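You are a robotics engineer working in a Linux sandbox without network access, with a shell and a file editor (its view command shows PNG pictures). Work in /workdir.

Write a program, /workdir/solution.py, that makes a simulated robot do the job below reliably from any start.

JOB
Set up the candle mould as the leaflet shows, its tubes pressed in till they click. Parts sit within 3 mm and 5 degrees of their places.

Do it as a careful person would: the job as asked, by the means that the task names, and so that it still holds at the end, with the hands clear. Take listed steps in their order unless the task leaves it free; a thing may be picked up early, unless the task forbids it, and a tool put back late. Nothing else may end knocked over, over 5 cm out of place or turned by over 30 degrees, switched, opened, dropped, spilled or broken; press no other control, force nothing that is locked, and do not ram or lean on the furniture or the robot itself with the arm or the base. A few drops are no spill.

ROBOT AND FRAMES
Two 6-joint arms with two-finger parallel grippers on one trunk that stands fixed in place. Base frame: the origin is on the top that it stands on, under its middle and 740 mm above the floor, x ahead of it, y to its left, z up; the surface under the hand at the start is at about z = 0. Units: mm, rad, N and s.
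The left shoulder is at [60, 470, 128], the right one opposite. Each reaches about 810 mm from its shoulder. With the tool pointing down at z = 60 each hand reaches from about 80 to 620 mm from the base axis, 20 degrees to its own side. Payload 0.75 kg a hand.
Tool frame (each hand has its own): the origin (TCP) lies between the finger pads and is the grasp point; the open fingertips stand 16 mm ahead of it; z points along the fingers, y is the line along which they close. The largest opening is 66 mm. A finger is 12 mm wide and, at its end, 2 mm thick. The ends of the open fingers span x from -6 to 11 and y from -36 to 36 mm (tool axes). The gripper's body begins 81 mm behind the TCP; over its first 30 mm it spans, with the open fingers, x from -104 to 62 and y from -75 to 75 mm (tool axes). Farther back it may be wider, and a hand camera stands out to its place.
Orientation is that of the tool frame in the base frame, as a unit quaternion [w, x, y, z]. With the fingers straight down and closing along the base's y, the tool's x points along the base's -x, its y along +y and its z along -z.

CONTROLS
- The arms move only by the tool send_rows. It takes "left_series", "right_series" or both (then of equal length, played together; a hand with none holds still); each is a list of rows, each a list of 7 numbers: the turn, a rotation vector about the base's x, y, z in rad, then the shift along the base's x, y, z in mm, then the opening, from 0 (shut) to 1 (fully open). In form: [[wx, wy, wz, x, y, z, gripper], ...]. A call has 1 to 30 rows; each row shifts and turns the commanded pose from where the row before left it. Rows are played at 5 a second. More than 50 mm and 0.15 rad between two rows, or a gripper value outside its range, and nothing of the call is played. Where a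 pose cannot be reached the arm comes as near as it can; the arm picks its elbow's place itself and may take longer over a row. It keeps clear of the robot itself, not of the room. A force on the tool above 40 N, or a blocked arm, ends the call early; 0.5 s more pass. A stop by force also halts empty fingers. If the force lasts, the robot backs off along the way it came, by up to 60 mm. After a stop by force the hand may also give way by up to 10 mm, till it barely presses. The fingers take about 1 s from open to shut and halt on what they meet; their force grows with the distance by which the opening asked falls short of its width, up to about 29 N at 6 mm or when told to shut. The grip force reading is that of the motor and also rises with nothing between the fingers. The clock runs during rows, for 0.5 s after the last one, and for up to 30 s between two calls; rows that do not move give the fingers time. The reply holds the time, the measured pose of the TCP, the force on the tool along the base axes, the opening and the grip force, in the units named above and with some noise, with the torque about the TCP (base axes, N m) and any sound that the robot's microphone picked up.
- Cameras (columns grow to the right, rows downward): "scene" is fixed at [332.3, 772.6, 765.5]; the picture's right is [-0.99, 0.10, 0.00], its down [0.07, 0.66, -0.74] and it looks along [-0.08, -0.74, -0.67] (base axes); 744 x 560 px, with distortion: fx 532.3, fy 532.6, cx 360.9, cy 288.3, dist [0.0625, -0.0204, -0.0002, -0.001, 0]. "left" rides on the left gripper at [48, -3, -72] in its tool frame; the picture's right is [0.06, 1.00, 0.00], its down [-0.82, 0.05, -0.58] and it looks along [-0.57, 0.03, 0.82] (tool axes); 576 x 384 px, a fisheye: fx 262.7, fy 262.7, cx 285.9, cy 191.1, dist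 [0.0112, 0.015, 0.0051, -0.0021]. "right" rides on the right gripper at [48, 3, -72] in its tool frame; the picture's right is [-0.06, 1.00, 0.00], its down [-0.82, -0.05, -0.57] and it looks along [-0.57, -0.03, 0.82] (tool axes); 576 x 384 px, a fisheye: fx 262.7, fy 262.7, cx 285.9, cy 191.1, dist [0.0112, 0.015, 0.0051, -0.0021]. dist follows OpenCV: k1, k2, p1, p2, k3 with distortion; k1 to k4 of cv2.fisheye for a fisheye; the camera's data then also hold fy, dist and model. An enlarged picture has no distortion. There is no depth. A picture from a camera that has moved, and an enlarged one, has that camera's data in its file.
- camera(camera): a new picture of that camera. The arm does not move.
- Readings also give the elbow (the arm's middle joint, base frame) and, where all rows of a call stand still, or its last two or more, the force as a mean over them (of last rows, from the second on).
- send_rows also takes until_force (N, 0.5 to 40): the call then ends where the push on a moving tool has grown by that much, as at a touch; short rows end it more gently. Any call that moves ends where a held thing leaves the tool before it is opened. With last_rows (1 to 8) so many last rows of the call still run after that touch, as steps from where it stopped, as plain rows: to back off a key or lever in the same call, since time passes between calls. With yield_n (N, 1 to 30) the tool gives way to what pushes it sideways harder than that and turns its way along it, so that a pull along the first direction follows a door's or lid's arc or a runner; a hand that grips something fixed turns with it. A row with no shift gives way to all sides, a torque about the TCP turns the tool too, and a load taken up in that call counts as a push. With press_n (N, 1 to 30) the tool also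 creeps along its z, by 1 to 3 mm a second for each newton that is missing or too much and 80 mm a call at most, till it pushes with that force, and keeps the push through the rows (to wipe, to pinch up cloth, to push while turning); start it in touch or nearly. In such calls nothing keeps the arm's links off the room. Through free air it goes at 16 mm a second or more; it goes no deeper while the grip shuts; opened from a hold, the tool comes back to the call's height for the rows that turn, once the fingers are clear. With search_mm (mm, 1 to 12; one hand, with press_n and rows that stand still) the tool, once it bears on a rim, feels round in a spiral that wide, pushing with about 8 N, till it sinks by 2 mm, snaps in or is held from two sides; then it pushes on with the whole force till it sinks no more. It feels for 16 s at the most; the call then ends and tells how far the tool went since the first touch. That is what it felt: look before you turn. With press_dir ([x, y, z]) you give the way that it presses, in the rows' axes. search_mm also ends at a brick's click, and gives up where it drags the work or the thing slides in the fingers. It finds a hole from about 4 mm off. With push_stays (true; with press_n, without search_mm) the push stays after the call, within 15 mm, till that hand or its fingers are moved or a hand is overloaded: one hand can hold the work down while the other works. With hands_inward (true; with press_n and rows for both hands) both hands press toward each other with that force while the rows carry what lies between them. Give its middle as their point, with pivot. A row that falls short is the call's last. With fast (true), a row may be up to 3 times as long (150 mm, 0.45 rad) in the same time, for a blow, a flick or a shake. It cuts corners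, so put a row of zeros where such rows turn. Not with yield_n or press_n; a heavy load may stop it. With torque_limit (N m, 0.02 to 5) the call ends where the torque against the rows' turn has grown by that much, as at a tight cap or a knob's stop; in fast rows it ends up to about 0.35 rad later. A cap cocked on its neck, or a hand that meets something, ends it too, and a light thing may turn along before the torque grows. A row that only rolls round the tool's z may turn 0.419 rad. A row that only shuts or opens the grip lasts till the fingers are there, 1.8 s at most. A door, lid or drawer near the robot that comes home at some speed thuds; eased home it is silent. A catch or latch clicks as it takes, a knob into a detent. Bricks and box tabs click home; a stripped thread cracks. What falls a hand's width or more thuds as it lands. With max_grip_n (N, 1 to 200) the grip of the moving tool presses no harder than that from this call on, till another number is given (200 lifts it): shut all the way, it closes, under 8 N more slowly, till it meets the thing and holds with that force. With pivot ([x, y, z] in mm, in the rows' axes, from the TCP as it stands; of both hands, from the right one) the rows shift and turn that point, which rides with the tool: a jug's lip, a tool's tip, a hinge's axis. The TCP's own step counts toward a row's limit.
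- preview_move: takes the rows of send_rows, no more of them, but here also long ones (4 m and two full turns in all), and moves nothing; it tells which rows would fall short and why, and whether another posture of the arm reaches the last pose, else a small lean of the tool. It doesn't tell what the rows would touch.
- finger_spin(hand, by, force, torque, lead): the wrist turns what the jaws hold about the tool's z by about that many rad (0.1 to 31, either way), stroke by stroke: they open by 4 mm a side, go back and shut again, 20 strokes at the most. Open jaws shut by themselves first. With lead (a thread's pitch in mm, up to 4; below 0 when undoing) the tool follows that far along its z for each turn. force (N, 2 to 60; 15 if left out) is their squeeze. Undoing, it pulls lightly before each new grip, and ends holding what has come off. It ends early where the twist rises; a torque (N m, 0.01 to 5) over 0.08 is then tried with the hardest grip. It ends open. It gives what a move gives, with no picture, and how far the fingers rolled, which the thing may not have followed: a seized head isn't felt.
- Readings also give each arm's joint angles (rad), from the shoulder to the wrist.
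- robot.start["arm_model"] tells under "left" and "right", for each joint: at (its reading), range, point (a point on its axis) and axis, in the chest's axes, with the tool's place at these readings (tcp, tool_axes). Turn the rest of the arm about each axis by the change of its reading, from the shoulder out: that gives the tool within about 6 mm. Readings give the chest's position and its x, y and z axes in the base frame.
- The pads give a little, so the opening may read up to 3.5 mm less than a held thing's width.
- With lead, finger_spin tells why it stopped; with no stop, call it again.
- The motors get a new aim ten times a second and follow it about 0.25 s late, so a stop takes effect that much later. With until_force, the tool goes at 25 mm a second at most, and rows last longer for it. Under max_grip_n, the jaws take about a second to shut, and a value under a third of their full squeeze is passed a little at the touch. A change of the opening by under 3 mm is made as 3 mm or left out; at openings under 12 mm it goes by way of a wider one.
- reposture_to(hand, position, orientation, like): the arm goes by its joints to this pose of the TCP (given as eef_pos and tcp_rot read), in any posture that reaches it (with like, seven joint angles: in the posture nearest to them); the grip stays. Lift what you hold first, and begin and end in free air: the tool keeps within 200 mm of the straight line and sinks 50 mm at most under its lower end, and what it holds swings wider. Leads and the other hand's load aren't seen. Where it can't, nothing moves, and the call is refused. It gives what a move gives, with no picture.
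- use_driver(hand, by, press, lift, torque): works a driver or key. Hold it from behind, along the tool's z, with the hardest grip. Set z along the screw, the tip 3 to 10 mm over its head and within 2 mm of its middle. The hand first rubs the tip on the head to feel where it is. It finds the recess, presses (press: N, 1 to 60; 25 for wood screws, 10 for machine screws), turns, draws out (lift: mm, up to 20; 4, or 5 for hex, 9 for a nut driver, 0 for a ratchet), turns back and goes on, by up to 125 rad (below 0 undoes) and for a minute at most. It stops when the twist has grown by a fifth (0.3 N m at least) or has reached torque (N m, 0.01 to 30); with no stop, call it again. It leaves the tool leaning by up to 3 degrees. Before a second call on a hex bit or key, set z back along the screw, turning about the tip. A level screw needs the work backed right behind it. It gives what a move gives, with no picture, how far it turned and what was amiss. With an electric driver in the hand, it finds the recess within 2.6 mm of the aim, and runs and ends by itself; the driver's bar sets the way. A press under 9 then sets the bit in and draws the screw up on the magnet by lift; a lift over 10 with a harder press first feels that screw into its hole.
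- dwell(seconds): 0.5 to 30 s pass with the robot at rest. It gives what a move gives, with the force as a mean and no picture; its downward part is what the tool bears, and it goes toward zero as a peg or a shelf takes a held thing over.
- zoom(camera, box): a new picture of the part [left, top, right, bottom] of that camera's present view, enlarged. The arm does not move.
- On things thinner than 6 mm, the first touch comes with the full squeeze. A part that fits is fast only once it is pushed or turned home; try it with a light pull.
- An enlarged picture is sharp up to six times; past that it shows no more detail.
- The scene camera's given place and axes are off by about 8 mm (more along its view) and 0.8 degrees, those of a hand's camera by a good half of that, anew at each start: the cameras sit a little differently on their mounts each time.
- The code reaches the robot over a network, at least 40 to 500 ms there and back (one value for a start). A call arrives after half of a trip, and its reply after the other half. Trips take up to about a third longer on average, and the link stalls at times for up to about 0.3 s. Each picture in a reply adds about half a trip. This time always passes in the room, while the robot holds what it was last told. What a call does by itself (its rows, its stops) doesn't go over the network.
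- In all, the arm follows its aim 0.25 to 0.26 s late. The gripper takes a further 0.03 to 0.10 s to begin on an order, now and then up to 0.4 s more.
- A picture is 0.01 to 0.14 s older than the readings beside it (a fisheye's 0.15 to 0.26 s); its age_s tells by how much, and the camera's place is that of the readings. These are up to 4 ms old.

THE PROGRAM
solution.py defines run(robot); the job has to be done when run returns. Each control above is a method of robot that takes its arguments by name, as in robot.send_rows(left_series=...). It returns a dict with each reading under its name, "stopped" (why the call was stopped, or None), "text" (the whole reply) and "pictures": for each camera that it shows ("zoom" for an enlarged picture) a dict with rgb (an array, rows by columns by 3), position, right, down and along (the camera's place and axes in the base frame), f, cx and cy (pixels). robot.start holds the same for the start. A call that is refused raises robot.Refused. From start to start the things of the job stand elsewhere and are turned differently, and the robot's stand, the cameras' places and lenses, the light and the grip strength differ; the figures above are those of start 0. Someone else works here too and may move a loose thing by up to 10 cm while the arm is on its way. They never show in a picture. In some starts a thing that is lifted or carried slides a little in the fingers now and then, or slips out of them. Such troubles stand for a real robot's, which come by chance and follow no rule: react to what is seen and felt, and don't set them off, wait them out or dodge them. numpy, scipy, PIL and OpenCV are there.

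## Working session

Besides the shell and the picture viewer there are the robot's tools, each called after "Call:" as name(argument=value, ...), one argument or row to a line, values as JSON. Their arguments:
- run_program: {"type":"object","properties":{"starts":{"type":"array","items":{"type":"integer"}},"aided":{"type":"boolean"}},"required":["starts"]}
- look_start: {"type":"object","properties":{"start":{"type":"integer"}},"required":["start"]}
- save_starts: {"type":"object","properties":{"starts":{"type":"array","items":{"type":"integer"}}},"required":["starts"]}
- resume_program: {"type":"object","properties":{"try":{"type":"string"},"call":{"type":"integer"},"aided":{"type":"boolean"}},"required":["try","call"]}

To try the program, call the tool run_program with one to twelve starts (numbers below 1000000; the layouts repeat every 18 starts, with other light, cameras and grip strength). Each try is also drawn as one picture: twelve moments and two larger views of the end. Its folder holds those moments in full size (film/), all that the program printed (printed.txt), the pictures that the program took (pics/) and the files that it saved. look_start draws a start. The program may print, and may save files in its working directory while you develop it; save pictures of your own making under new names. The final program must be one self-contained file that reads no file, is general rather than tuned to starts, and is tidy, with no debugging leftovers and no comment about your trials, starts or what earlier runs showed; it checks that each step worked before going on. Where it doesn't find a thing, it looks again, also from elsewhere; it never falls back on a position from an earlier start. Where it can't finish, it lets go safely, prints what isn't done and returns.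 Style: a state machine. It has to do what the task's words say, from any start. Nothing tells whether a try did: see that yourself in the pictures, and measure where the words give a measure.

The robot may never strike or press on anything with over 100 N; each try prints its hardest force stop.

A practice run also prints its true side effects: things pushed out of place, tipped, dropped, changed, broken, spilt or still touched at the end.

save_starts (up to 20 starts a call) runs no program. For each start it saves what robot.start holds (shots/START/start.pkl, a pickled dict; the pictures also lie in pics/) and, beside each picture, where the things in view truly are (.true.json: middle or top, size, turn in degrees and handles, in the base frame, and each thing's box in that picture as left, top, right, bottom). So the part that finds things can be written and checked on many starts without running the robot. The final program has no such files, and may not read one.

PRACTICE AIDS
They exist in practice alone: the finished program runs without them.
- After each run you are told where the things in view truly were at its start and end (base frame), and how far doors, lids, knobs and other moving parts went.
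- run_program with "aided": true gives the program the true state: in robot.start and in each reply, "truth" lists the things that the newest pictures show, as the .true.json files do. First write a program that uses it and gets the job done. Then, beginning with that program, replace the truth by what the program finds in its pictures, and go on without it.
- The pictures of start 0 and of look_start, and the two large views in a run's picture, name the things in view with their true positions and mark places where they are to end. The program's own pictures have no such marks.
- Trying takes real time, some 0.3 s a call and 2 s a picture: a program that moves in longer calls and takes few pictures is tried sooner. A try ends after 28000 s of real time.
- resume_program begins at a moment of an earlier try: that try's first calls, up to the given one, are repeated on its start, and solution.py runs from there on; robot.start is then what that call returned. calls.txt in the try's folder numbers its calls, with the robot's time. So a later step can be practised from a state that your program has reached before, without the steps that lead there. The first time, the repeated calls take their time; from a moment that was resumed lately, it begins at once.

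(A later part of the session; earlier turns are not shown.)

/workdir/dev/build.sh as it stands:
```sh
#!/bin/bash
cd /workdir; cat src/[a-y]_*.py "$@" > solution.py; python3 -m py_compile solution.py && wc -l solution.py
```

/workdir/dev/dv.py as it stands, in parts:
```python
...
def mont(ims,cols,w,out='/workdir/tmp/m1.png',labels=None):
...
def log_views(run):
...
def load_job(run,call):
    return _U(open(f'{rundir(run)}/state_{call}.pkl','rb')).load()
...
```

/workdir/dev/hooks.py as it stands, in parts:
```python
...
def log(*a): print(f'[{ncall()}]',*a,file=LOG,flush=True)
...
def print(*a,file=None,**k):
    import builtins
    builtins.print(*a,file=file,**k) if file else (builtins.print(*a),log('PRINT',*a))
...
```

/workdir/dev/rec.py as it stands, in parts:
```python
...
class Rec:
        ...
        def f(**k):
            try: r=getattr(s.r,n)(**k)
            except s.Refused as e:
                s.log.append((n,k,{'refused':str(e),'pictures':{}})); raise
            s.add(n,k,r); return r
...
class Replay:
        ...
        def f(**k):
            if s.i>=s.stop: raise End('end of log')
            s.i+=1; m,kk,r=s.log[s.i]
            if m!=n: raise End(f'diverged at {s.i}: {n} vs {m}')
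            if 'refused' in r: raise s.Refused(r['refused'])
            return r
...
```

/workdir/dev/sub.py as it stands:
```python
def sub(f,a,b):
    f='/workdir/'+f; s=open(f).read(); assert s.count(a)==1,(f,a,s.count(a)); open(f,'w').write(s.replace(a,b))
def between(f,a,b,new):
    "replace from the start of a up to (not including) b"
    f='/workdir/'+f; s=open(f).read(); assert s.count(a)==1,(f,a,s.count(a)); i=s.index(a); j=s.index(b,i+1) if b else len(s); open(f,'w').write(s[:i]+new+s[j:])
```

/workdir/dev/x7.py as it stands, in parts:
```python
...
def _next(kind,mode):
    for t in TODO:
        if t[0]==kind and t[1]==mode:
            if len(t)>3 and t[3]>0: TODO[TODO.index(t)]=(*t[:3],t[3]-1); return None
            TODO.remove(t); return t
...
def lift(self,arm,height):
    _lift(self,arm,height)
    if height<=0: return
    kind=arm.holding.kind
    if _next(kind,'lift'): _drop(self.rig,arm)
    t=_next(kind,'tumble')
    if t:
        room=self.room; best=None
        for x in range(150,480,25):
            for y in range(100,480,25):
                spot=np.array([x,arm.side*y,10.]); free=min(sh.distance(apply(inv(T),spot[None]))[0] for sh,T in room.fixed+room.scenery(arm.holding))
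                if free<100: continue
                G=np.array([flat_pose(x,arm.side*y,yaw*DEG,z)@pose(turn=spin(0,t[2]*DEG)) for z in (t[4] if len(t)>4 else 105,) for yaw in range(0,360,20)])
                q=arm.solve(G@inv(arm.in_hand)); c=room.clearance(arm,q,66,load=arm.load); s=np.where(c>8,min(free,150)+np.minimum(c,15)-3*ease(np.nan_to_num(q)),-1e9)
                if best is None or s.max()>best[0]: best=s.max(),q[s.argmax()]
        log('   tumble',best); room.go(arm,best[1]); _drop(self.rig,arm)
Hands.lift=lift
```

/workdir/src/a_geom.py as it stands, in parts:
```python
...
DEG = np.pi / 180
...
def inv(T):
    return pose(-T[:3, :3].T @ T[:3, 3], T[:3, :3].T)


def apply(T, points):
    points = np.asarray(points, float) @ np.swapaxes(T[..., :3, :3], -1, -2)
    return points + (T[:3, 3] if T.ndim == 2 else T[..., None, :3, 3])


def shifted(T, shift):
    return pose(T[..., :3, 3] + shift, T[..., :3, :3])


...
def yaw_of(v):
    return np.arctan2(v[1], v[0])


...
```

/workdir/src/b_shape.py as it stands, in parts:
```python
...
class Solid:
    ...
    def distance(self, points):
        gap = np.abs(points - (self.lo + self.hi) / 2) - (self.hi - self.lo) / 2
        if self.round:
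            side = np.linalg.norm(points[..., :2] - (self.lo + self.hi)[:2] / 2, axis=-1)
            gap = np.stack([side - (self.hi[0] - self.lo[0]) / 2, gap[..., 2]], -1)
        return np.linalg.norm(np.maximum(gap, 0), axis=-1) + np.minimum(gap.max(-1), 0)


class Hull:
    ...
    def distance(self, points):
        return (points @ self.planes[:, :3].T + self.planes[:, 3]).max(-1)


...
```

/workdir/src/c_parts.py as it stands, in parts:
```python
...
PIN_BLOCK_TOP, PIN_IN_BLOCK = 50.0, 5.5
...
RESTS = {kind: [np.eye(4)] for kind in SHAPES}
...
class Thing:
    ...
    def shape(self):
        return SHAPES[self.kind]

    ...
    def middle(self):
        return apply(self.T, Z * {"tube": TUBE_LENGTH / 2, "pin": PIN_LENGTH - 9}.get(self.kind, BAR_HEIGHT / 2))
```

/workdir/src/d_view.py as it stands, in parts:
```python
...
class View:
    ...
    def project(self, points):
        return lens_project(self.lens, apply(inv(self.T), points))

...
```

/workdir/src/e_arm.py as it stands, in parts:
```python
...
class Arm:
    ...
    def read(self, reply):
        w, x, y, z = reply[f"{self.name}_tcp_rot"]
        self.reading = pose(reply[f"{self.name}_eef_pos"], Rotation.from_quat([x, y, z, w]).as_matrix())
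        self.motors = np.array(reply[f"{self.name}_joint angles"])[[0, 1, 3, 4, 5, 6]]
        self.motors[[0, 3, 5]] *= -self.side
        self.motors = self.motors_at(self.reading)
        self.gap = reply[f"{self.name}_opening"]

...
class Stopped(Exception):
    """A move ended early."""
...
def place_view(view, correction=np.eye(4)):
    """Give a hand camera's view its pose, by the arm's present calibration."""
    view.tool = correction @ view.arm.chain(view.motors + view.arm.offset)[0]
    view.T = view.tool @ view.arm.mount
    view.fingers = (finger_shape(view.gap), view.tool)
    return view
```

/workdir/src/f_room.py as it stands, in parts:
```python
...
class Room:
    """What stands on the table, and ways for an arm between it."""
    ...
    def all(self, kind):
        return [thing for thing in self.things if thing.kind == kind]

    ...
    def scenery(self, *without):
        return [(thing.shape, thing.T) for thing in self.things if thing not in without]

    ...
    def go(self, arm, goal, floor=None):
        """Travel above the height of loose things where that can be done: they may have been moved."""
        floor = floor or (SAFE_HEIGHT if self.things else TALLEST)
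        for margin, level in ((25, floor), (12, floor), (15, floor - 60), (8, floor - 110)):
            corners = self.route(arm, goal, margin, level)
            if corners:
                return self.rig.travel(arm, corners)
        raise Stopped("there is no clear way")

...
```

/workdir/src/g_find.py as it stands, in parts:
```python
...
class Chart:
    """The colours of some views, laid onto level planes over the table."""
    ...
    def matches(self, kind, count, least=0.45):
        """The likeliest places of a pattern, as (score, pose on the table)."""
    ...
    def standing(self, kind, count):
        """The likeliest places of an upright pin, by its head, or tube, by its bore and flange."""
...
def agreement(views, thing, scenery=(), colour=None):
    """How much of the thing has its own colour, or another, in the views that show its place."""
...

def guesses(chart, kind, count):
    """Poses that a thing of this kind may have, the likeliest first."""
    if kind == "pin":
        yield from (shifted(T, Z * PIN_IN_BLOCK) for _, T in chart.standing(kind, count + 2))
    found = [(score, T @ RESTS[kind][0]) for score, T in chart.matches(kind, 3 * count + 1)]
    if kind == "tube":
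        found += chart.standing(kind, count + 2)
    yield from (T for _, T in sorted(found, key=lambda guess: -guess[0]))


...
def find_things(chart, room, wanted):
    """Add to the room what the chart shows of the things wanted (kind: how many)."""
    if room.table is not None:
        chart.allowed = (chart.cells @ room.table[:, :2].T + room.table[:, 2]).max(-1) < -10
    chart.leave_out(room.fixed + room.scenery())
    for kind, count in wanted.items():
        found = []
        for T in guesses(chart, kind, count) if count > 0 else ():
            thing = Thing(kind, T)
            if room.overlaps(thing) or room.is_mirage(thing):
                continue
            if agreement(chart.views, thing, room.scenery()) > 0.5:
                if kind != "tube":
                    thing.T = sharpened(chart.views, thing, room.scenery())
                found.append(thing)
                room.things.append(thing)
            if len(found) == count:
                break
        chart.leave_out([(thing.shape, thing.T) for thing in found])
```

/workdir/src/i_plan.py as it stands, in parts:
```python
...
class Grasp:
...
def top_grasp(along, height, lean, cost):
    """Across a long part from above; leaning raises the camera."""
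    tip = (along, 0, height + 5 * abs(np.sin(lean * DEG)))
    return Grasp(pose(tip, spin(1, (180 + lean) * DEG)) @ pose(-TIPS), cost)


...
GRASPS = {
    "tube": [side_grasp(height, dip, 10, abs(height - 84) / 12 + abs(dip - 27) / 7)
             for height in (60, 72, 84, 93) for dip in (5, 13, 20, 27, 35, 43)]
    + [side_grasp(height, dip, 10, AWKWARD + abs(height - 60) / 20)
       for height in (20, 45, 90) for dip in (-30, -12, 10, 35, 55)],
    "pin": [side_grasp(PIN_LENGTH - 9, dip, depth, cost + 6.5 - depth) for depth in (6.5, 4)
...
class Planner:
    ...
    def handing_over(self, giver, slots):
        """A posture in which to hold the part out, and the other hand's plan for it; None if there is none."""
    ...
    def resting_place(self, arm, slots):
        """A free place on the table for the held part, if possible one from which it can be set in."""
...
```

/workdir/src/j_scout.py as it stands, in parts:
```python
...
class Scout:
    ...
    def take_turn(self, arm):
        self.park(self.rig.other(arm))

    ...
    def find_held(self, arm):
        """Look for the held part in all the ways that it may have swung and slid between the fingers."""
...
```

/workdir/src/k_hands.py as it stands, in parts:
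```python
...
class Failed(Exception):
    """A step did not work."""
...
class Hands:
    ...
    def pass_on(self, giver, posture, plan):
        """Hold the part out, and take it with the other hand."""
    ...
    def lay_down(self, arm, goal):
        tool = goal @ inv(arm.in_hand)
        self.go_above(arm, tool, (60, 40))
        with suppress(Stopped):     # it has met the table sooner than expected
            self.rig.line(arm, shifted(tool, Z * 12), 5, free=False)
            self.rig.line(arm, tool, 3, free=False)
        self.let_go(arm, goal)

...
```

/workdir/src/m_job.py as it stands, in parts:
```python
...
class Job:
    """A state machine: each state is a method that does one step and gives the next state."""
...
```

Call:
run_program(
  starts=[84,85,86,87,88,89],
)

```text
start 84: the program ran to its end; ended at 742 s after 358 calls; force stops 0; side effects: none; picture: runs/026_start84/film.png
truly, at the start (base frame, mm): pouring pan middle [161.0, -269.0, 13.0], turned -110.0 degrees; wick bar middle [365.0, -290.0, 9.0], turned 147.0 degrees; wick pin middle [401.0, 259.0, 79.0], turned -90.0 degrees; wick pin middle [401.0, 199.0, 79.0], turned -90.0 degrees; wick pin middle [401.0, 139.0, 79.0], turned -90.0 degrees; mould tube middle [329.0, 270.0, 14.0], turned -178.0 degrees; mould tube middle [478.0, 258.0, 14.0], turned 144.0 degrees; mould tube middle [118.0, 41.0, 14.0], turned 3.0 degrees; pin block middle [400.0, 200.0, 25.0], turned -90.0 degrees; tube block middle [280.0, 220.0, 11.0], turned -90.0 degrees; leaflet middle [658.0, 0.0, 133.0], turned -93.0 degrees
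truly, at the end (base frame, mm): pouring pan middle [310.0, -50.0, 147.0], turned 90.0 degrees; wick bar middle [310.0, -51.0, 158.0], turned -90.0 degrees; wick pin middle [309.0, 8.0, 111.0], turned -58.0 degrees; wick pin middle [310.0, -51.0, 111.0], turned -59.0 degrees; wick pin middle [311.0, -111.0, 111.0], turned -108.0 degrees; mould tube middle [310.0, -110.0, 80.0], turned 44.0 degrees; mould tube middle [310.0, 10.0, 80.0], turned 59.0 degrees; mould tube middle [310.0, -50.0, 80.0], turned 60.0 degrees; tube block middle [280.0, 220.0, 11.0], turned -90.0 degrees; pin block middle [398.0, 200.0, 25.0], turned -89.0 degrees
take: the tube is not under the hand
take: test: let go
The candle mould is set up.

start 85: the program ran to its end; ended at 943 s after 473 calls; force stops 0; side effects: none; picture: runs/026_start85/film.png
truly, at the start (base frame, mm): pouring pan middle [125.0, -220.0, 13.0], turned -66.0 degrees; wick bar middle [366.0, -288.0, 9.0], turned -148.0 degrees; wick pin middle [370.0, 214.0, 79.0], turned -79.0 degrees; wick pin middle [381.0, 155.0, 79.0], turned -79.0 degrees; wick pin middle [392.0, 97.0, 79.0], turned -79.0 degrees; mould tube middle [510.0, 137.0, 14.0], turned -176.0 degrees; mould tube middle [117.0, 122.0, 14.0], turned 163.0 degrees; mould tube middle [375.0, 377.0, 14.0], turned 35.0 degrees; pin block middle [380.0, 156.0, 25.0], turned -79.0 degrees; tube block middle [280.0, 220.0, 11.0], turned -90.0 degrees; leaflet middle [671.0, -56.0, 133.0], turned -85.0 degrees
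truly, at the end (base frame, mm): pouring pan middle [310.0, -50.0, 147.0], turned 90.0 degrees; wick bar middle [310.0, -49.0, 158.0], turned 90.0 degrees; wick pin middle [548.0, -19.0, 5.0], turned -1.0 degrees; wick pin middle [310.0, -49.0, 111.0], turned -41.0 degrees; mould tube middle [310.0, 10.0, 80.0], turned 61.0 degrees; mould tube middle [310.0, -50.0, 80.0], turned 90.0 degrees; mould tube middle [310.0, -110.0, 80.0], turned 61.0 degrees; tube block middle [280.0, 220.0, 11.0], turned -90.0 degrees; pin block middle [379.0, 156.0, 25.0], turned -79.0 degrees
take: test: let go
carry: the pan cannot be made out in the hand
carry: the pan cannot be made out in the hand
carry: the pan cannot be made out in the hand
choose: the pan is not where it was
carry: test: let go
choose: the pin is not where it was
take: the pin has been moved
take: the pin has been moved
take: the pin has been moved
take: the pin is not under the hand
take: the pin has been moved
take: the pin is not under the hand
take: the pin has been moved
take: the pin is not under the hand
take: the pin has been moved
take: the pin has been moved
take: the pin is not under the hand
take: the pin has been moved
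Not done: 1 pin(s) not set in

start 86: the program ran to its end; ended at 666 s after 282 calls; force stops 0; side effects: cm bar is still touched; picture: runs/026_start86/film.png
truly, at the start (base frame, mm): pouring pan middle [161.0, -279.0, 13.0], turned -80.0 degrees; wick bar middle [359.0, -273.0, 9.0], turned 130.0 degrees; wick pin middle [383.0, 310.0, 79.0], turned -54.0 degrees; wick pin middle [418.0, 262.0, 79.0], turned -54.0 degrees; wick pin middle [453.0, 213.0, 79.0], turned -54.0 degrees; mould tube middle [418.0, 133.0, 14.0], turned 81.0 degrees; mould tube middle [186.0, 29.0, 14.0], turned -12.0 degrees; mould tube middle [243.0, 161.0, 14.0], turned 90.0 degrees; pin block middle [417.0, 261.0, 25.0], turned -54.0 degrees; tube block middle [230.0, 270.0, 11.0], turned -90.0 degrees; leaflet middle [632.0, -113.0, 133.0], turned -81.0 degrees
truly, at the end (base frame, mm): pouring pan middle [260.0, 1.0, 147.0], turned 90.0 degrees; wick bar middle [266.0, 72.0, 250.0], turned -109.0 degrees; wick pin middle [383.0, 310.0, 79.0], turned -54.0 degrees; wick pin middle [418.0, 262.0, 79.0], turned -54.0 degrees; wick pin middle [453.0, 213.0, 79.0], turned -54.0 degrees; mould tube middle [260.0, 0.0, 80.0], turned 45.0 degrees; mould tube middle [260.0, -60.0, 80.0], turned 179.0 degrees; mould tube middle [260.0, 60.0, 80.0], turned 97.0 degrees; tube block middle [230.0, 270.0, 11.0], turned -90.0 degrees; pin block middle [417.0, 261.0, 25.0], turned -54.0 degrees
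take: test: let go
hand_over: the bar is not under the hand

start 87: the program ran to its end; ended at 942 s after 384 calls; force stops 0; side effects: none; picture: runs/026_start87/film.png
truly, at the start (base frame, mm): pouring pan middle [299.0, -337.0, 13.0], turned -135.0 degrees; wick bar middle [501.0, -132.0, 9.0], turned 170.0 degrees; wick pin middle [380.0, 145.0, 79.0], turned -71.0 degrees; wick pin middle [399.0, 88.0, 79.0], turned -71.0 degrees; wick pin middle [418.0, 31.0, 79.0], turned -71.0 degrees; mould tube middle [169.0, 277.0, 14.0], turned 18.0 degrees; mould tube middle [160.0, -3.0, 14.0], turned -58.0 degrees; mould tube middle [495.0, 344.0, 14.0], turned 124.0 degrees; pin block middle [397.0, 88.0, 25.0], turned -71.0 degrees; tube block middle [280.0, 220.0, 11.0], turned -90.0 degrees; leaflet middle [713.0, -127.0, 133.0], turned -89.0 degrees
truly, at the end (base frame, mm): pouring pan middle [309.0, -51.0, 147.0], turned 91.0 degrees; wick bar middle [309.0, -51.0, 158.0], turned -89.0 degrees; wick pin middle [310.0, -51.0, 111.0], turned -14.0 degrees; wick pin middle [309.0, 9.0, 111.0], turned -46.0 degrees; wick pin middle [310.0, -111.0, 111.0], turned -103.0 degrees; mould tube middle [310.0, -50.0, 80.0], turned 107.0 degrees; mould tube middle [310.0, -110.0, 80.0], turned 60.0 degrees; mould tube middle [310.0, 10.0, 80.0], turned 78.0 degrees; tube block middle [280.0, 220.0, 11.0], turned -90.0 degrees
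carry: test: let go
set_in: the tube does not go in
take: test: let go
The candle mould is set up.

start 88: the program ran to its end; ended at 802 s after 412 calls; force stops 0; side effects: none; picture: runs/026_start88/film.png
truly, at the start (base frame, mm): pouring pan middle [331.0, 244.0, 13.0], turned 112.0 degrees; wick bar middle [-17.0, 169.0, 9.0], turned 10.0 degrees; wick pin middle [57.0, -302.0, 79.0], turned 106.0 degrees; wick pin middle [41.0, -245.0, 79.0], turned 106.0 degrees; wick pin middle [24.0, -187.0, 79.0], turned 106.0 degrees; mould tube middle [210.0, -83.0, 14.0], turned 156.0 degrees; mould tube middle [355.0, -257.0, 14.0], turned -87.0 degrees; mould tube middle [317.0, 32.0, 14.0], turned 105.0 degrees; tube block middle [170.0, -270.0, 11.0], turned 90.0 degrees; pin block middle [42.0, -245.0, 25.0], turned 106.0 degrees
truly, at the end (base frame, mm): pouring pan middle [141.0, 0.0, 147.0], turned 90.0 degrees; wick bar middle [141.0, 1.0, 158.0], turned -90.0 degrees; wick pin middle [140.0, -59.0, 111.0], turned 49.0 degrees; wick pin middle [141.0, 61.0, 111.0], turned 66.0 degrees; wick pin middle [140.0, 0.0, 111.0], turned 79.0 degrees; mould tube middle [140.0, -60.0, 80.0], turned -76.0 degrees; mould tube middle [140.0, 60.0, 80.0], turned -98.0 degrees; mould tube middle [140.0, 0.0, 80.0], turned -14.0 degrees; tube block middle [170.0, -270.0, 11.0], turned 90.0 degrees
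carry: test: let go
choose: the pan is not where it was
carry: test: let go
The candle mould is set up.

start 89: the program ran to its end; ended at 950 s after 432 calls; force stops 0; side effects: none; picture: runs/026_start89/film.png
truly, at the start (base frame, mm): pouring pan middle [190.0, -224.0, 13.0], turned 104.0 degrees; wick bar middle [432.0, -234.0, 9.0], turned -131.0 degrees; wick pin middle [470.0, 160.0, 79.0], turned -91.0 degrees; wick pin middle [469.0, 100.0, 79.0], turned -91.0 degrees; wick pin middle [468.0, 40.0, 79.0], turned -91.0 degrees; mould tube middle [401.0, 281.0, 14.0], turned 9.0 degrees; mould tube middle [209.0, 385.0, 14.0], turned -167.0 degrees; mould tube middle [382.0, -179.0, 14.0], turned 81.0 degrees; tube block middle [280.0, 220.0, 11.0], turned -90.0 degrees; pin block middle [468.0, 101.0, 25.0], turned -91.0 degrees; leaflet middle [666.0, 9.0, 133.0], turned -79.0 degrees
truly, at the end (base frame, mm): pouring pan middle [310.0, -49.0, 147.0], turned -90.0 degrees; wick bar middle [311.0, -48.0, 158.0], turned 90.0 degrees; wick pin middle [401.0, -56.0, 5.0], turned -172.0 degrees; wick pin middle [311.0, -48.0, 111.0], turned -80.0 degrees; wick pin middle [311.0, -109.0, 111.0], turned -78.0 degrees; mould tube middle [310.0, 10.0, 80.0], turned -84.0 degrees; mould tube middle [310.0, -50.0, 80.0], turned 74.0 degrees; mould tube middle [310.0, -110.0, 80.0], turned 177.0 degrees; tube block middle [280.0, 220.0, 11.0], turned -90.0 degrees
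take: the tube is not under the hand
set_in: the pan does not go in
take: test: let go
carry: test: let go
take: the pin is not under the hand
take: the pin is not under the hand
take: the pin has been moved
take: the pin has been moved
take: the pin is not under the hand
take: the pin has been moved
take: the pin has been moved
take: the pin is not under the hand
take: the pin has been moved
take: the pin has been moved
take: the pin has been moved
Not done: 1 pin(s) not set in
```

```bash
cd /workdir; tail -32 runs/026_start86/out.txt | cut -c1-170; grep -n "hand_over" runs/026_start8[4589]/out.txt; grep -A22 "LETGO pin" runs/026_start89/out.txt | cut -c1-200 | sed 's/\[(.base.*.tube block., [0-9]*, [0-9]*)//'
```

```text
[277]    fit74 measure_held bar 0.00 n0 m-inf [-0.  -0.4  0.1  0.2 -0.1 -0.3]
[277]    fit75 measure_held bar 0.83 n93 m0.50 [-0.3  0.3  0.1 -0.1  1.5 -0.4]
[277] >> hand_over 653s c3 
[280]    fit76 measure_held bar 0.00 n0 m-inf [ 1.1  0.4 -0.2 -1.4  1.6 -8.6]
[280]    fit77 measure_held bar 0.59 n99 m0.21 [ 8.6  3.8 -1.8 -1.4  1.7  9.2]
[282]    fit78 measure_held bar 0.39 n170 m0.28 [-2.3 -0.9 -1.9  0.3  2.8 -1.6]
[282]    fit79 measure_held bar 0.36 n154 m0.22 [-1.7 -1.3 -0.8 -0.3  3.1 -2.4]
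[282] Traceback (most recent call last):
  File "solution.py", line 2347, in run
    J.run(getattr(J,getattr(J,'state_name','survey')))
    ~~~~~^^^^^^^^^^^^^^^^^^^^^^^^^^^^^^^^^^^^^^^^^^^^^
  File "solution.py", line 2034, in run
    state = state()
  File "solution.py", line 2323, in g
    r=f(self)
  File "solution.py", line 2139, in hand_over
    self.hands.pass_on(giver, *found)
    ~~~~~~~~~~~~~~~~~~^^^^^^^^^^^^^^^
  File "solution.py", line 1880, in pass_on
    self.room.go(taker, taker.solve(backed(thing.T @ plan.grasp, 2 * HOVER)))
    ~~~~~~~~~~~~^^^^^^^^^^^^^^^^^^^^^^^^^^^^^^^^^^^^^^^^^^^^^^^^^^^^^^^^^^^^^
  File "solution.py", line 1045, in go
    corners = self.route(arm, goal, margin, level)
  File "solution.py", line 1026, in route
    if clear(*ends):
       ~~~~~^^^^^^^
  File "solution.py", line 1013, in clear
    q = np.linspace(a, b, int(np.abs(b - a).max() / 0.035) + 3)
                          ~~~^^^^^^^^^^^^^^^^^^^^^^^^^^^^^
ValueError: cannot convert float NaN to integer

[282] END real 425 cpu 87 MB 441
runs/026_start88/out.txt:140:[185] >> hand_over 384s c3 
runs/026_start88/out.txt:201:[263] >> hand_over 544s c3 
[345]    LETGO pin [488.  57. 191.]
[346]    HEARD ['heard: thud, thud'] play ['_drop', 'travel', 'go', 'go_above', 'carry']
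[347] PRINT carry: test: let go
[347] >> recover 763s c3 
[350] >> choose 770s c3 
[350] >> check 770s c3 
[354]    fit107 measure bar 0.96 n225 m0.65 [ 0.3  0.4  0.5 -0.6  3.3  1.9]
[354]    fit108 inspect pin 0.99 n78 m0.57 [-0.1  0.1  0.   0.1  0.5 -0.1]
[354]    fit109 inspect pin 0.96 n79 m0.57 [-0.4  0.2  0.  -0.2 -0.3  0. ]
[354]    inspect True pin 
[355]    fit110 measure bar 0.94 n225 m0.65 [ 0.3  0.3  0.5 -0.8  3.3  2.1]
[355]    fit111 inspect pin 0.89 n18 m0.28 [-0.1  0.1  0.  -0.6  0.5 -0.9]
[355]    fit112 inspect pin 0.59 n58 m0.25 [ -3.8   2.    0.4 -10.8 -10.3 -25.9]
[355]    inspect False pin 
[356]    fit113 measure stand 0.88 n473 m0.65 [-0.   0.2 -0.1 -1.1  1.6  0.8]
[356]    fit114 inspect pan 0.93 n472 m0.67 [ 0.  -0.   0.2 -0.2  0.9  0.7]
[356]    fit115 inspect pan 0.94 n472 m0.68 [ 0.1  0.   0.3 -0.3  0.9  0.8]
[356]    inspect True pan 
[357]    fit116 measure pan 0.90 n478 m0.64 [ 0.   0.2  0.2 -1.   2.8  1.2]
[357]    fit117 inspect bar 0.97 n224 m0.68 [0.2 0.2 0.3 0.3 0.7 0.5]
[357]    fit118 inspect bar 0.97 n220 m0.69 [0.3 0.3 0.4 0.  0.7 0.7]
[357]    inspect True bar 
[361]    fit119 measure bar 0.97 n210 m0.64 [ 0.1  0.2  0.2 -0.7 -1.5  4. ]
```

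```bash
cd /workdir; F='s/\[(.base.*.tube block., [0-9]*, [0-9]*)//'; grep -A42 "LETGO bar" runs/026_start86/out.txt | grep -v "inspect\|settle" | cut -c1-200 | sed "$F"; echo; grep -A75 "LETGO pan" runs/026_start85/out.txt | grep -v "inspect\|settle\|>> rec"| cut -c1-200 | sed "$F"
```

```text
[262]    LETGO bar [ 375. -252.  149.]
[264] PRINT take: test: let go
[264] >> recover 622s c3 
[264] >> carry 622s c3 
[265]    fit66 measure_held bar 0.26 n174 m0.11 [ 1.6  0.2 -3.5  4.  -4.9  1.5]
[265]    fit67 measure_held bar 0.29 n180 m0.15 [ 0.9  0.1 -1.4  7.1 -2.7  2.6]
[267]    fit68 measure_held bar 0.84 n105 m0.47 [ 0.5 -0.1  0.2  0.  -0.  -0. ]
[267] >> hand_over 622s c3 
[270]    fit69 measure_held bar 0.53 n108 m0.29 [ 0.3 -0.2  0.4 -0.4  1.9  0.5]
[270]    fit70 measure_held bar 0.00 n0 m-inf [  0.7   0.    0.1   0.2   3.8 -11.1]
[272]    fit71 measure_held bar 0.85 n94 m0.52 [-0.   0.1 -0.  -0.1  0.  -0. ]
[275]    fit72 measure bar 0.18 n159 m0.10 [ 0.  -0.  -3.1 -3.2 -0.3  1.1]
[275]    fit73 measure bar 0.50 n109 m0.24 [ -0.6  -1.8  -2.9 -19.2 -11.8  -3.5]
[276] PRINT hand_over: the bar is not under the hand
[276] >> recover 653s c3 
[276] >> carry 653s c3 
[277]    fit74 measure_held bar 0.00 n0 m-inf [-0.  -0.4  0.1  0.2 -0.1 -0.3]
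[277]    fit75 measure_held bar 0.83 n93 m0.50 [-0.3  0.3  0.1 -0.1  1.5 -0.4]
[277] >> hand_over 653s c3 
[280]    fit76 measure_held bar 0.00 n0 m-inf [ 1.1  0.4 -0.2 -1.4  1.6 -8.6]
[280]    fit77 measure_held bar 0.59 n99 m0.21 [ 8.6  3.8 -1.8 -1.4  1.7  9.2]
[282]    fit78 measure_held bar 0.39 n170 m0.28 [-2.3 -0.9 -1.9  0.3  2.8 -1.6]
[282]    fit79 measure_held bar 0.36 n154 m0.22 [-1.7 -1.3 -0.8 -0.3  3.1 -2.4]
[282] Traceback (most recent call last):
  File "solution.py", line 2347, in run
    J.run(getattr(J,getattr(J,'state_name','survey')))
    ~~~~~^^^^^^^^^^^^^^^^^^^^^^^^^^^^^^^^^^^^^^^^^^^^^
  File "solution.py", line 2034, in run
    state = state()
  File "solution.py", line 2323, in g
    r=f(self)
  File "solution.py", line 2139, in hand_over
    self.hands.pass_on(giver, *found)
    ~~~~~~~~~~~~~~~~~~^^^^^^^^^^^^^^^
  File "solution.py", line 1880, in pass_on
    self.room.go(taker, taker.solve(backed(thing.T @ plan.grasp, 2 * HOVER)))
    ~~~~~~~~~~~~^^^^^^^^^^^^^^^^^^^^^^^^^^^^^^^^^^^^^^^^^^^^^^^^^^^^^^^^^^^^^
  File "solution.py", line 1045, in go
    corners = self.route(arm, goal, margin, level)
  File "solution.py", line 1026, in route
    if clear(*ends):
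       ~~~~~^^^^^^^
  File "solution.py", line 1013, in clear

[174]    LETGO pan [ 478. -454.  149.]
[176] PRINT take: test: let go
[176] >> carry 385s c3 
[177]    fit43 measure_held pan 0.00 n0 m-inf [0. 0. 0. 0. 0. 0.]
[177]    fit44 measure_held pan 0.13 n354 m0.06 [  5.9   5.6 -12.6  -2.1   2.3   0.6]
[179]    fit45 measure_held pan 0.00 n0 m-inf [0. 0. 0. 0. 0. 0.]
[179]    fit46 measure_held pan 0.12 n358 m0.05 [-3.4 -4.2  3.7 -6.7 -0.8 -2.4]
[181] PRINT carry: the pan cannot be made out in the hand
[181] >> carry 400s c3 
[182]    fit47 measure_held pan 0.00 n0 m-inf [0. 0. 0. 0. 0. 0.]
[182]    fit48 measure_held pan 0.09 n372 m0.05 [ 0.8 -3.6 -0.9  4.8 -0.1  5.5]
[184]    fit49 measure_held pan 0.00 n0 m-inf [0. 0. 0. 0. 0. 0.]
[184]    fit50 measure_held pan 0.11 n360 m0.05 [ 0.7 -7.4  0.2  4.8  0.9  4.9]
[184] PRINT carry: the pan cannot be made out in the hand
[184] >> carry 400s c3 
[185]    fit51 measure_held pan 0.08 n360 m0.04 [ 1.1 -3.2 -0.8  0.7  0.2  1.3]
[185]    fit52 measure_held pan 0.10 n359 m0.05 [ 0.7 -1.1 -1.4  0.9  0.3  5.2]
[187]    fit53 measure_held pan 0.00 n0 m-inf [0. 0. 0. 0. 0. 0.]
[187]    fit54 measure_held pan 0.10 n358 m0.05 [ 0.5 -7.1 -0.1  4.8  0.7  5.4]
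[187] PRINT carry: the pan cannot be made out in the hand
[187] >> carry 400s c3 
[187] >> put_down 400s c3 
[192] >> choose 422s c3 
[192] >> check 422s c3 
[194]    fit55 measure base 0.91 n169 m0.66 [-0.2 -0.2  0.   0.8 -0.4  2.9]
[195]    fit58 measure base 0.91 n166 m0.64 [-0.3 -0.3  0.1  0.3 -0.8  2.6]
[196]    fit61 measure base 0.92 n166 m0.65 [-0.3 -0.3  0.1  0.4 -0.7  2.6]
[196] >> choose 426s c3 
[198]    fit64 examine pan 0.32 n709 m0.20 [  0.    0.  -11.2   0.2  -4.7   2.2]
[198]    fit65 examine pan 0.31 n321 m0.19 [-0.   0.  -7.3  3.4  0.4 -0.4]
[200]    fit66 examine pan 0.51 n774 m0.32 [  0.    0.  -12.8  -0.1  -5.1   4.2]
[200]    fit67 examine pan 0.34 n406 m0.19 [ 0.  -0.  -9.5  3.4 -5.8 -2.4]
[200] PRINT choose: the pan is not where it was
[200] >> choose 436s c3 
[200] >> search 436s c3 
[202] , ('bar', 370, -285), ('pan', 361, -411)]
[202] >> choose 440s c3 
[204]    fit68 examine pan 0.87 n710 m0.63 [ 0.   0.   0.1  0.8 -0.4  3.9]
[204]    fit69 examine pan 0.85 n321 m0.54 [-0.  -0.   0.1 -0.3 -0.2 -4.1]
[204] >> take 442s c3 ('right', 'pan', array([ 362., -411.,   13.]), 0.0, np.float64(7.7), np.float64(66.0))
[209]    fit70 measure pan 0.92 n532 m0.61 [-0.1 -0.5  0.  -0.9  0.2 -0.3]
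[211]    fit71 measure pan 0.90 n519 m0.60 [ 0.   0.1 -0.  -0.1 -0.2 -0.4]
[215] >> carry 467s c3 
[216]    fit72 measure_held pan 0.93 n508 m0.63 [-0.3 -0.  -0.1  0.3 -0.5 -0.4]
[218] >> set_in 480s c3 
[219]    fit73 measure_held pan 0.91 n505 m0.65 [-0.  -0.1  0.  -0.1  0.   0.1]
[219]    fit74 measure stand 0.81 n202 m0.53 [-0.1 -0.4  0.1 -0.  -0.7  0.7]
[224]    fit75 measure_held pan 0.92 n505 m0.65 [ 0. -0. -0.  0. -0.  0.]
[224]    fit76 measure stand 0.84 n177 m0.57 [ 0.1 -0.2  0.1 -0.1  0.2  0.9]
[224]    lined [-0.1 -0.1  0.  -0.2 -0.4 11. ] [3.5, 4.1, -0.6] 53.6 32.8 []
[225]    lowered True [-0.1 -0.1 -0.2  0.2 -0.2  0.9] [1.3, 0.7, -0.7] 53.6 32.8 []
[225] >> release 491s c3 
[228]    fit77 measure stand 0.99 n173 m0.73 [-0.  -0.   0.1 -0.5 -0.4  1. ]
[228] >> choose 494s c3 
[230]    fit80 examine bar 0.97 n278 m0.76 [ 0.   0.  -0.3 -0.1 -0.2  2.9]
[230]    fit81 examine bar 0.97 n204 m0.53 [ -0.   -0.   -0.3   3.9   2.5 -12.1]
```

```bash
cd /workdir; F='s/\[(.base.*.tube block., [0-9]*, [0-9]*)//'; grep -A95 "LETGO pin" runs/026_start89/out.txt | grep -v "inspect\|settle\|>> rec\|>> choose\|measure [bps][at]"| cut -c1-200 | sed "$F" | head -48; grep -c . runs/026_start87/out.txt; grep -A6 "LETGO pin" runs/026_start87/out.txt; grep ">> take.*pin" runs/026_start87/out.txt runs/026_start85/out.txt | cut -c1-130
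```

```text
[345]    LETGO pin [488.  57. 191.]
[346]    HEARD ['heard: thud, thud'] play ['_drop', 'travel', 'go', 'go_above', 'carry']
[347] PRINT carry: test: let go
[350] >> check 770s c3 
[361] >> search 790s c3 
[364] , ('pin', 376, 32)]
[364] >> take 800s c3 ('left', 'pin', array([376.,  32., 144.]), 60.0, np.float64(8.7), np.float64(35.6))
[369]    fit122 measure pin 0.17 n201 m0.08 [-0.1  0.7 -0.   3.  -2.7 -0.3]
[369]    fit123 measure pin 0.17 n194 m0.09 [ -2.9  -0.    0.3  -2.2 -18.3   4.4]
[369] PRINT take: the pin is not under the hand
[371] >> search 815s c3 
[374] , ('pin', 386, 20)]
[374] >> take 820s c3 ('left', 'pin', array([386.,  20., 144.]), 60.0, np.float64(8.2), np.float64(35.6))
[379]    fit124 measure pin 0.22 n202 m0.11 [ 0.5 -0.4  0.   1.5 -0.7  1.8]
[379]    fit125 measure pin 0.30 n196 m0.14 [  1.6   6.   -1.9 -21.5  -5.2   5.4]
[379] PRINT take: the pin is not under the hand
[381] >> search 834s c3 
[384] , ('pin', 388, 14)]
[384] >> take 839s c3 ('left', 'pin', array([388.,  14., 144.]), 60.0, np.float64(9.9), np.float64(35.6))
[386] PRINT take: the pin has been moved
[387] >> take 846s c3 ('left', 'pin', array([403.,  47., 144.]), 60.0, np.float64(8.2), np.float64(35.6))
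[390] PRINT take: the pin has been moved
[391] >> take 854s c3 ('left', 'pin', array([414.,  48., 144.]), 60.0, np.float64(8.2), np.float64(35.6))
[397]    fit126 measure pin 0.00 n0 m-inf [0. 0. 0. 0. 0. 0.]
[397]    fit127 measure pin 0.23 n200 m0.08 [ -3.8   5.3  -0.5 -19.6 -17.2  -1.7]
[397] PRINT take: the pin is not under the hand
[399] >> search 869s c3 
[402] , ('pin', 400, 26)]
[402] >> take 873s c3 ('left', 'pin', array([400.,  26., 144.]), 60.0, np.float64(8.2), np.float64(35.6))
[404] PRINT take: the pin has been moved
[405] >> take 880s c3 ('left', 'pin', array([414.,  41., 144.]), 60.0, np.float64(9.1), np.float64(35.6))
[408] PRINT take: the pin has been moved
[409] >> take 890s c3 ('left', 'pin', array([391.,  61., 144.]), 60.0, np.float64(8.2), np.float64(35.6))
[415]    fit128 measure pin 0.00 n0 m-inf [0. 0. 0. 0. 0. 0.]
[415]    fit129 measure pin 0.18 n201 m0.09 [  4.4   3.3  -2.1 -24.7  10.3  -4.7]
[415] PRINT take: the pin is not under the hand
[417] >> search 906s c3 
[420] , ('pin', 390, 31)]
[420] >> take 910s c3 ('left', 'pin', array([390.,  31., 144.]), 60.0, np.float64(8.2), np.float64(35.6))
[422] PRINT take: the pin has been moved
[423] >> take 917s c3 ('right', 'pin', array([410.,  43., 144.]), 60.0, np.float64(16.1), np.float64(35.6))
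[426] PRINT take: the pin has been moved
[427] >> take 931s c3 ('left', 'pin', array([406., -13., 144.]), 60.0, np.float64(8.2), np.float64(35.6))
[431] PRINT take: the pin has been moved
[431] >> give_up 944s c3 
[431] >> finish 944s c3 
[432] >> report 950s c3 
[432] PRINT Not done: 1 pin(s) not set in
307
[272]    LETGO pin [419.  37.  66.]
[274] PRINT take: test: let go
[274] >> recover 690s c3 
[277] >> choose 698s c3 
[277] >> check 698s c3 
[281]    fit86 measure stand 0.92 n149 m0.58 [ 0.1 -0.2  0.1  1.  -0.5  0.9]
[281]    fit87 inspect pan 0.87 n489 m0.59 [-0.4 -0.1  0.3 -0.7 -0.7  0.7]
runs/026_start87/out.txt:[258] >> take 648s c3 ('right', 'pin', array([419.,  36., 144.]), -60.0, np.float64(8.2), np.float64(35.6
runs/026_start87/out.txt:[284] >> take 712s c3 ('left', 'pin', array([379., 150., 144.]), 0.0, np.float64(8.2), np.float64(35.6))
runs/026_start87/out.txt:[313] >> take 781s c3 ('left', 'pin', array([399.,  93., 144.]), 60.0, np.float64(8.2), np.float64(35.6))
runs/026_start87/out.txt:[341] >> take 842s c3 ('right', 'pin', array([412.,  39., 144.]), -60.0, np.float64(9.4), np.float64(35.6
runs/026_start85/out.txt:[277] >> take 572s c3 ('left', 'pin', array([370., 220., 145.]), 0.0, np.float64(8.2), np.float64(35.6))
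runs/026_start85/out.txt:[318] >> take 661s c3 ('left', 'pin', array([382., 161., 144.]), 0.0, np.float64(8.2), np.float64(35.6))
runs/026_start85/out.txt:[360] >> take 730s c3 ('left', 'pin', array([394., 101., 144.]), 60.0, np.float64(8.2), np.float64(35.6))
runs/026_start85/out.txt:[398] >> take 794s c3 ('right', 'pin', array([512.,  78., 144.]), -60.0, np.float64(8.3), np.float64(35.6
runs/026_start85/out.txt:[403] >> take 811s c3 ('right', 'pin', array([524.,  29., 144.]), -60.0, np.float64(8.2), np.float64(35.6
runs/026_start85/out.txt:[407] >> take 817s c3 ('right', 'pin', array([528.,  13., 144.]), -60.0, np.float64(8.2), np.float64(35.6
runs/026_start85/out.txt:[411] >> take 824s c3 ('right', 'pin', array([531.,   6., 144.]), -60.0, np.float64(9.8), np.float64(35.6
runs/026_start85/out.txt:[422] >> take 842s c3 ('right', 'pin', array([512.,   1., 144.]), -60.0, np.float64(8.2), np.float64(35.6
runs/026_start85/out.txt:[425] >> take 848s c3 ('right', 'pin', array([527.,   1., 144.]), -60.0, np.float64(8.2), np.float64(35.6
runs/026_start85/out.txt:[436] >> take 865s c3 ('right', 'pin', array([509.,  -3., 144.]), -60.0, np.float64(9.8), np.float64(35.6
runs/026_start85/out.txt:[439] >> take 872s c3 ('right', 'pin', array([521.,  12., 144.]), -60.0, np.float64(9.8), np.float64(35.6
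runs/026_start85/out.txt:[450] >> take 890s c3 ('right', 'pin', array([506.,   1., 144.]), -60.0, np.float64(12.6), np.float64(35.
runs/026_start85/out.txt:[453] >> take 897s c3 ('right', 'pin', array([518., -17., 144.]), -60.0, np.float64(8.2), np.float64(35.6
runs/026_start85/out.txt:[457] >> take 904s c3 ('right', 'pin', array([526.,  -5., 144.]), -60.0, np.float64(9.8), np.float64(35.6
runs/026_start85/out.txt:[468] >> take 922s c3 ('left', 'pin', array([504.,  -4., 144.]), -60.0, np.float64(16.2), np.float64(35.6
```

```bash
cd /workdir; grep -B4 "held thing left" runs/*/out.txt | cut -c1-150 | grep ">>\|PRINT"; echo; grep -h "PRINT.*\(not under\|been moved\|shifted\)" runs/0{15,23,24,25}*/out.txt | cut -c1-70 | tr '\n' ';'; cat > tmp/a8.py <<'E'
exec(open('dev/dv.py').read())
import os
def job_at(run,call):
    c=max(k for k in (int(f[6:-4]) for f in os.listdir('runs/'+run) if f.startswith('state_')) if k<=call)
    J=load_job(run,c); J.room.fixed=Room(J.rig).fixed; J.room.__dict__.setdefault('mirages',[]); return J
def views_of(run,J):
    rig,V=log_views(run)
    for a,b in zip(rig.arms,J.rig.arms): a.offset,a.mount=b.offset,b.mount
    return {v.i:place_view(v) for v in V}
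def crop(v,p,size=200,im=None):
    u,w=v.project(p); return cv2.getRectSubPix(np.ascontiguousarray(v.rgb[:,:,::-1]) if im is None else im,(size,size),(float(u),float(w)))
E
cat > tmp/a9.py <<'E'
exec(open('tmp/a8.py').read())
ims=[]
for run,c0,P in (('026_start89',361,(401,-56,5)),('026_start85',390,(548,-19,5))):
    J=job_at(run,c0+3); V=views_of(run,J); J.room.things=[t for t in J.room.things if t.kind!='pin' or t.slot is not None]
    for i,v in [(i,v) for i,v in V.items() if i>=c0 and v.kind=='camera'][:5]:
        c=Chart([v],v.eye,420); find_things(c,J.room,{})
        m=c.matches('pin',2,0.2); print(run,i,[(round(float(s),2),T[:2,3].round(),round(yaw_of(T[:3,0])/DEG),round(float(agreement([v],Thing('pin',T@RESTS['pin'][0]),J.room.scenery())),2)) for s,T in m])
        ims.append(crop(v,np.array(P,float)))
mont(ims,5,300)
E
python3 tmp/a9.py
```

```text
runs/015_start47/out.txt:[147] PRINT take: stopped in row 7 (left hand): the held thing left the tool; the commanded pose is now the measured one
runs/025_start80/out.txt:[212] PRINT take: stopped in row 9 (right hand): the held thing left the tool; the commanded pose is now the measured one

[498] PRINT set_in: the pin has shifted in the fingers;[156] PRINT take: the pan is not under the hand;[85] PRINT take: the tube is not under the hand;[55] PRINT take: the tube is not under the hand;[56] PRINT take: the tube is not under the hand;026_start89 364 [(0.99, array([400., -59.]), 96, 1.0), (0.76, array([393.,  74.]), -90, 1.0)]
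026_start89 366 [(1.03, array([399., -54.]), 96, 1.0), (0.75, array([392.,  75.]), -90, 1.0)]
026_start89 374 [(0.97, array([397., -53.]), 96, 1.0), (0.74, array([366.,  69.]), -69, 0.99)]
026_start89 376 [(1.0, array([399., -55.]), 96, 1.0), (0.74, array([392.,  75.]), -90, 1.0)]
026_start89 384 [(1.0, array([395., -53.]), 96, 0.99), (0.74, array([406.,  73.]), -105, 1.0)]
026_start85 402 [(1.13, array([549., -13.]), 90, 1.0), (0.73, array([521., 113.]), -66, 1.0)]
026_start85 406 [(1.11, array([549., -11.]), 90, 1.0), (0.7, array([546., 118.]), -90, 0.98)]
026_start85 410 [(1.06, array([549., -11.]), 90, 1.0), (0.71, array([549., 118.]), -90, 1.0)]
026_start85 414 [(1.06, array([549., -12.]), 90, 1.0), (0.68, array([524., 114.]), -69, 1.0)]
026_start85 422 [(1.17, array([551., -10.]), 90, 1.0), (0.74, array([547., 120.]), -90, 0.99)]
```

View /workdir/tmp/m1.png

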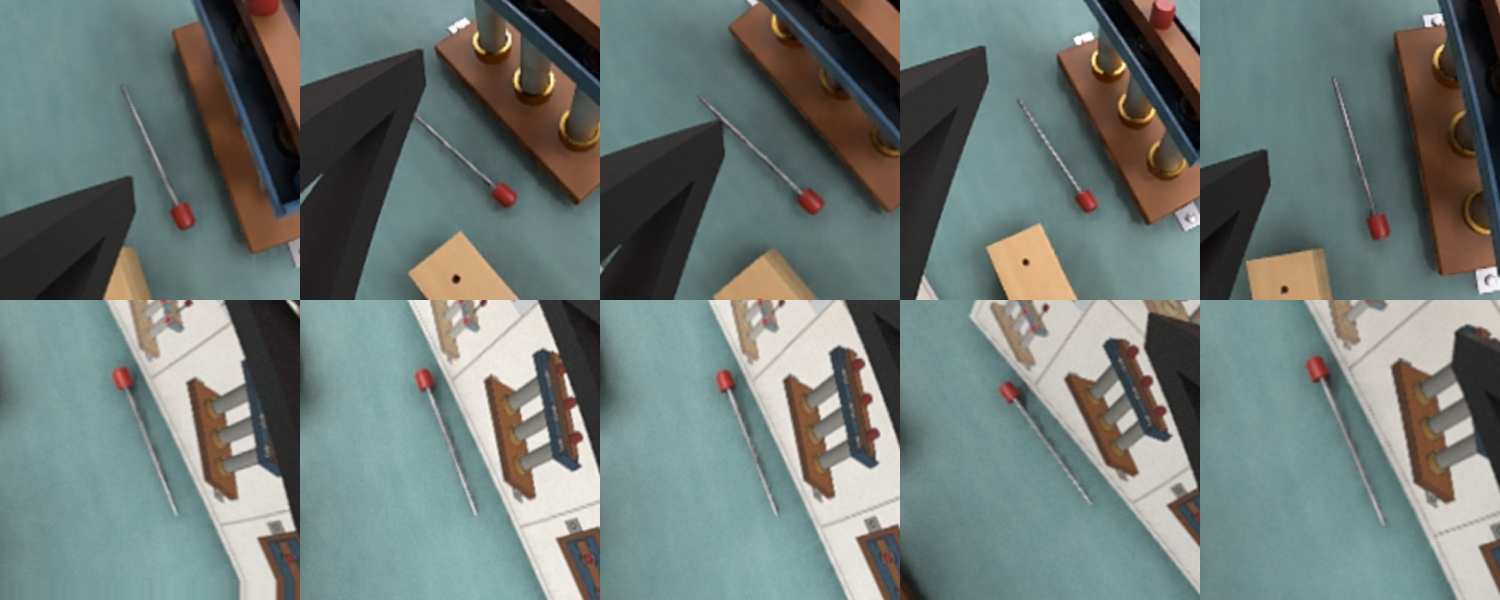

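```bash
cd /workdir; python3 - <<'E'
import sys; sys.path.insert(0,'dev')
from sub import *
between('src/g_find.py','def guesses(chart, kind, count):','    found = [(score','''def guesses(chart, room, kind, count):
    """Poses that a thing of this kind may have, the likeliest first."""
    for block in room.all("pin block") if kind == "pin" else ():
        yield from (shifted(T, Z * PIN_IN_BLOCK) for _, T in chart.standing(kind, count + 3)
                    if block.shape.distance(apply(inv(block.T), T[:3, 3])) < 3)
''')
sub('src/g_find.py','guesses(chart, kind, count) if','guesses(chart, room, kind, count) if')
sub('src/f_room.py','''        floor = floor or (SAFE''','''        if np.isnan(goal).any():
            raise Stopped("the arm cannot reach that pose")
        floor = floor or (SAFE''')
between('dev/x7.py',"    t=_next(kind,'tumble')","Hands.lift=lift",'''    t=_next(kind,'turn')
    if t:
        J=JOB[0]; P=J.planner; thing=arm.holding; J.scout.find_held(arm); keep=GRASPS[kind],RESTS[kind]; rest=RESTS[kind][t[2]]
        GRASPS[kind]=[Grasp(inv(rest)@top_grasp(a,4.0,l,0).tool,abs(a)/20+abs(l)/10) for a in (-70,-55,-42,42,55,70) for l in (-20,0,20)]; RESTS[kind]=[rest]; P.finished=lambda plans,slots: plans
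        try:
            q,plan=P.handing_over(arm,[0.0]); self.pass_on(arm,q,plan); J.plan=plan; J.scout.take_turn(plan.arm); J.scout.find_held(plan.arm)
            self.lay_down(plan.arm,P.resting_place(plan.arm,[0.0]))
        finally: GRASPS[kind],RESTS[kind]=keep; del P.finished
        log('   TURNED',thing.middle.round()); raise Failed('test: turned')
JOB=[None]; _init=Job.__init__
def init(self,r): _init(self,r); JOB[0]=self
Job.__init__=init
''')
E
cat > tmp/chaos.py <<'E'
{90:[('bar','turn',1),('pin','drop',0.4)],91:[('pan','turn',1),('pin','drop',0.5)],92:[('bar','turn',3),('pin','drop',0.3,1)],93:[('pan','turn',1),('pin','drop',0.8,1)],94:[('bar','turn',2),('pin','drop',0.2)],95:[('bar','turn',3),('pin','drop',0.7,2)]}
E
dev/build.sh dev/hooks.py dev/x7.py
```

```text
2394 solution.py
```

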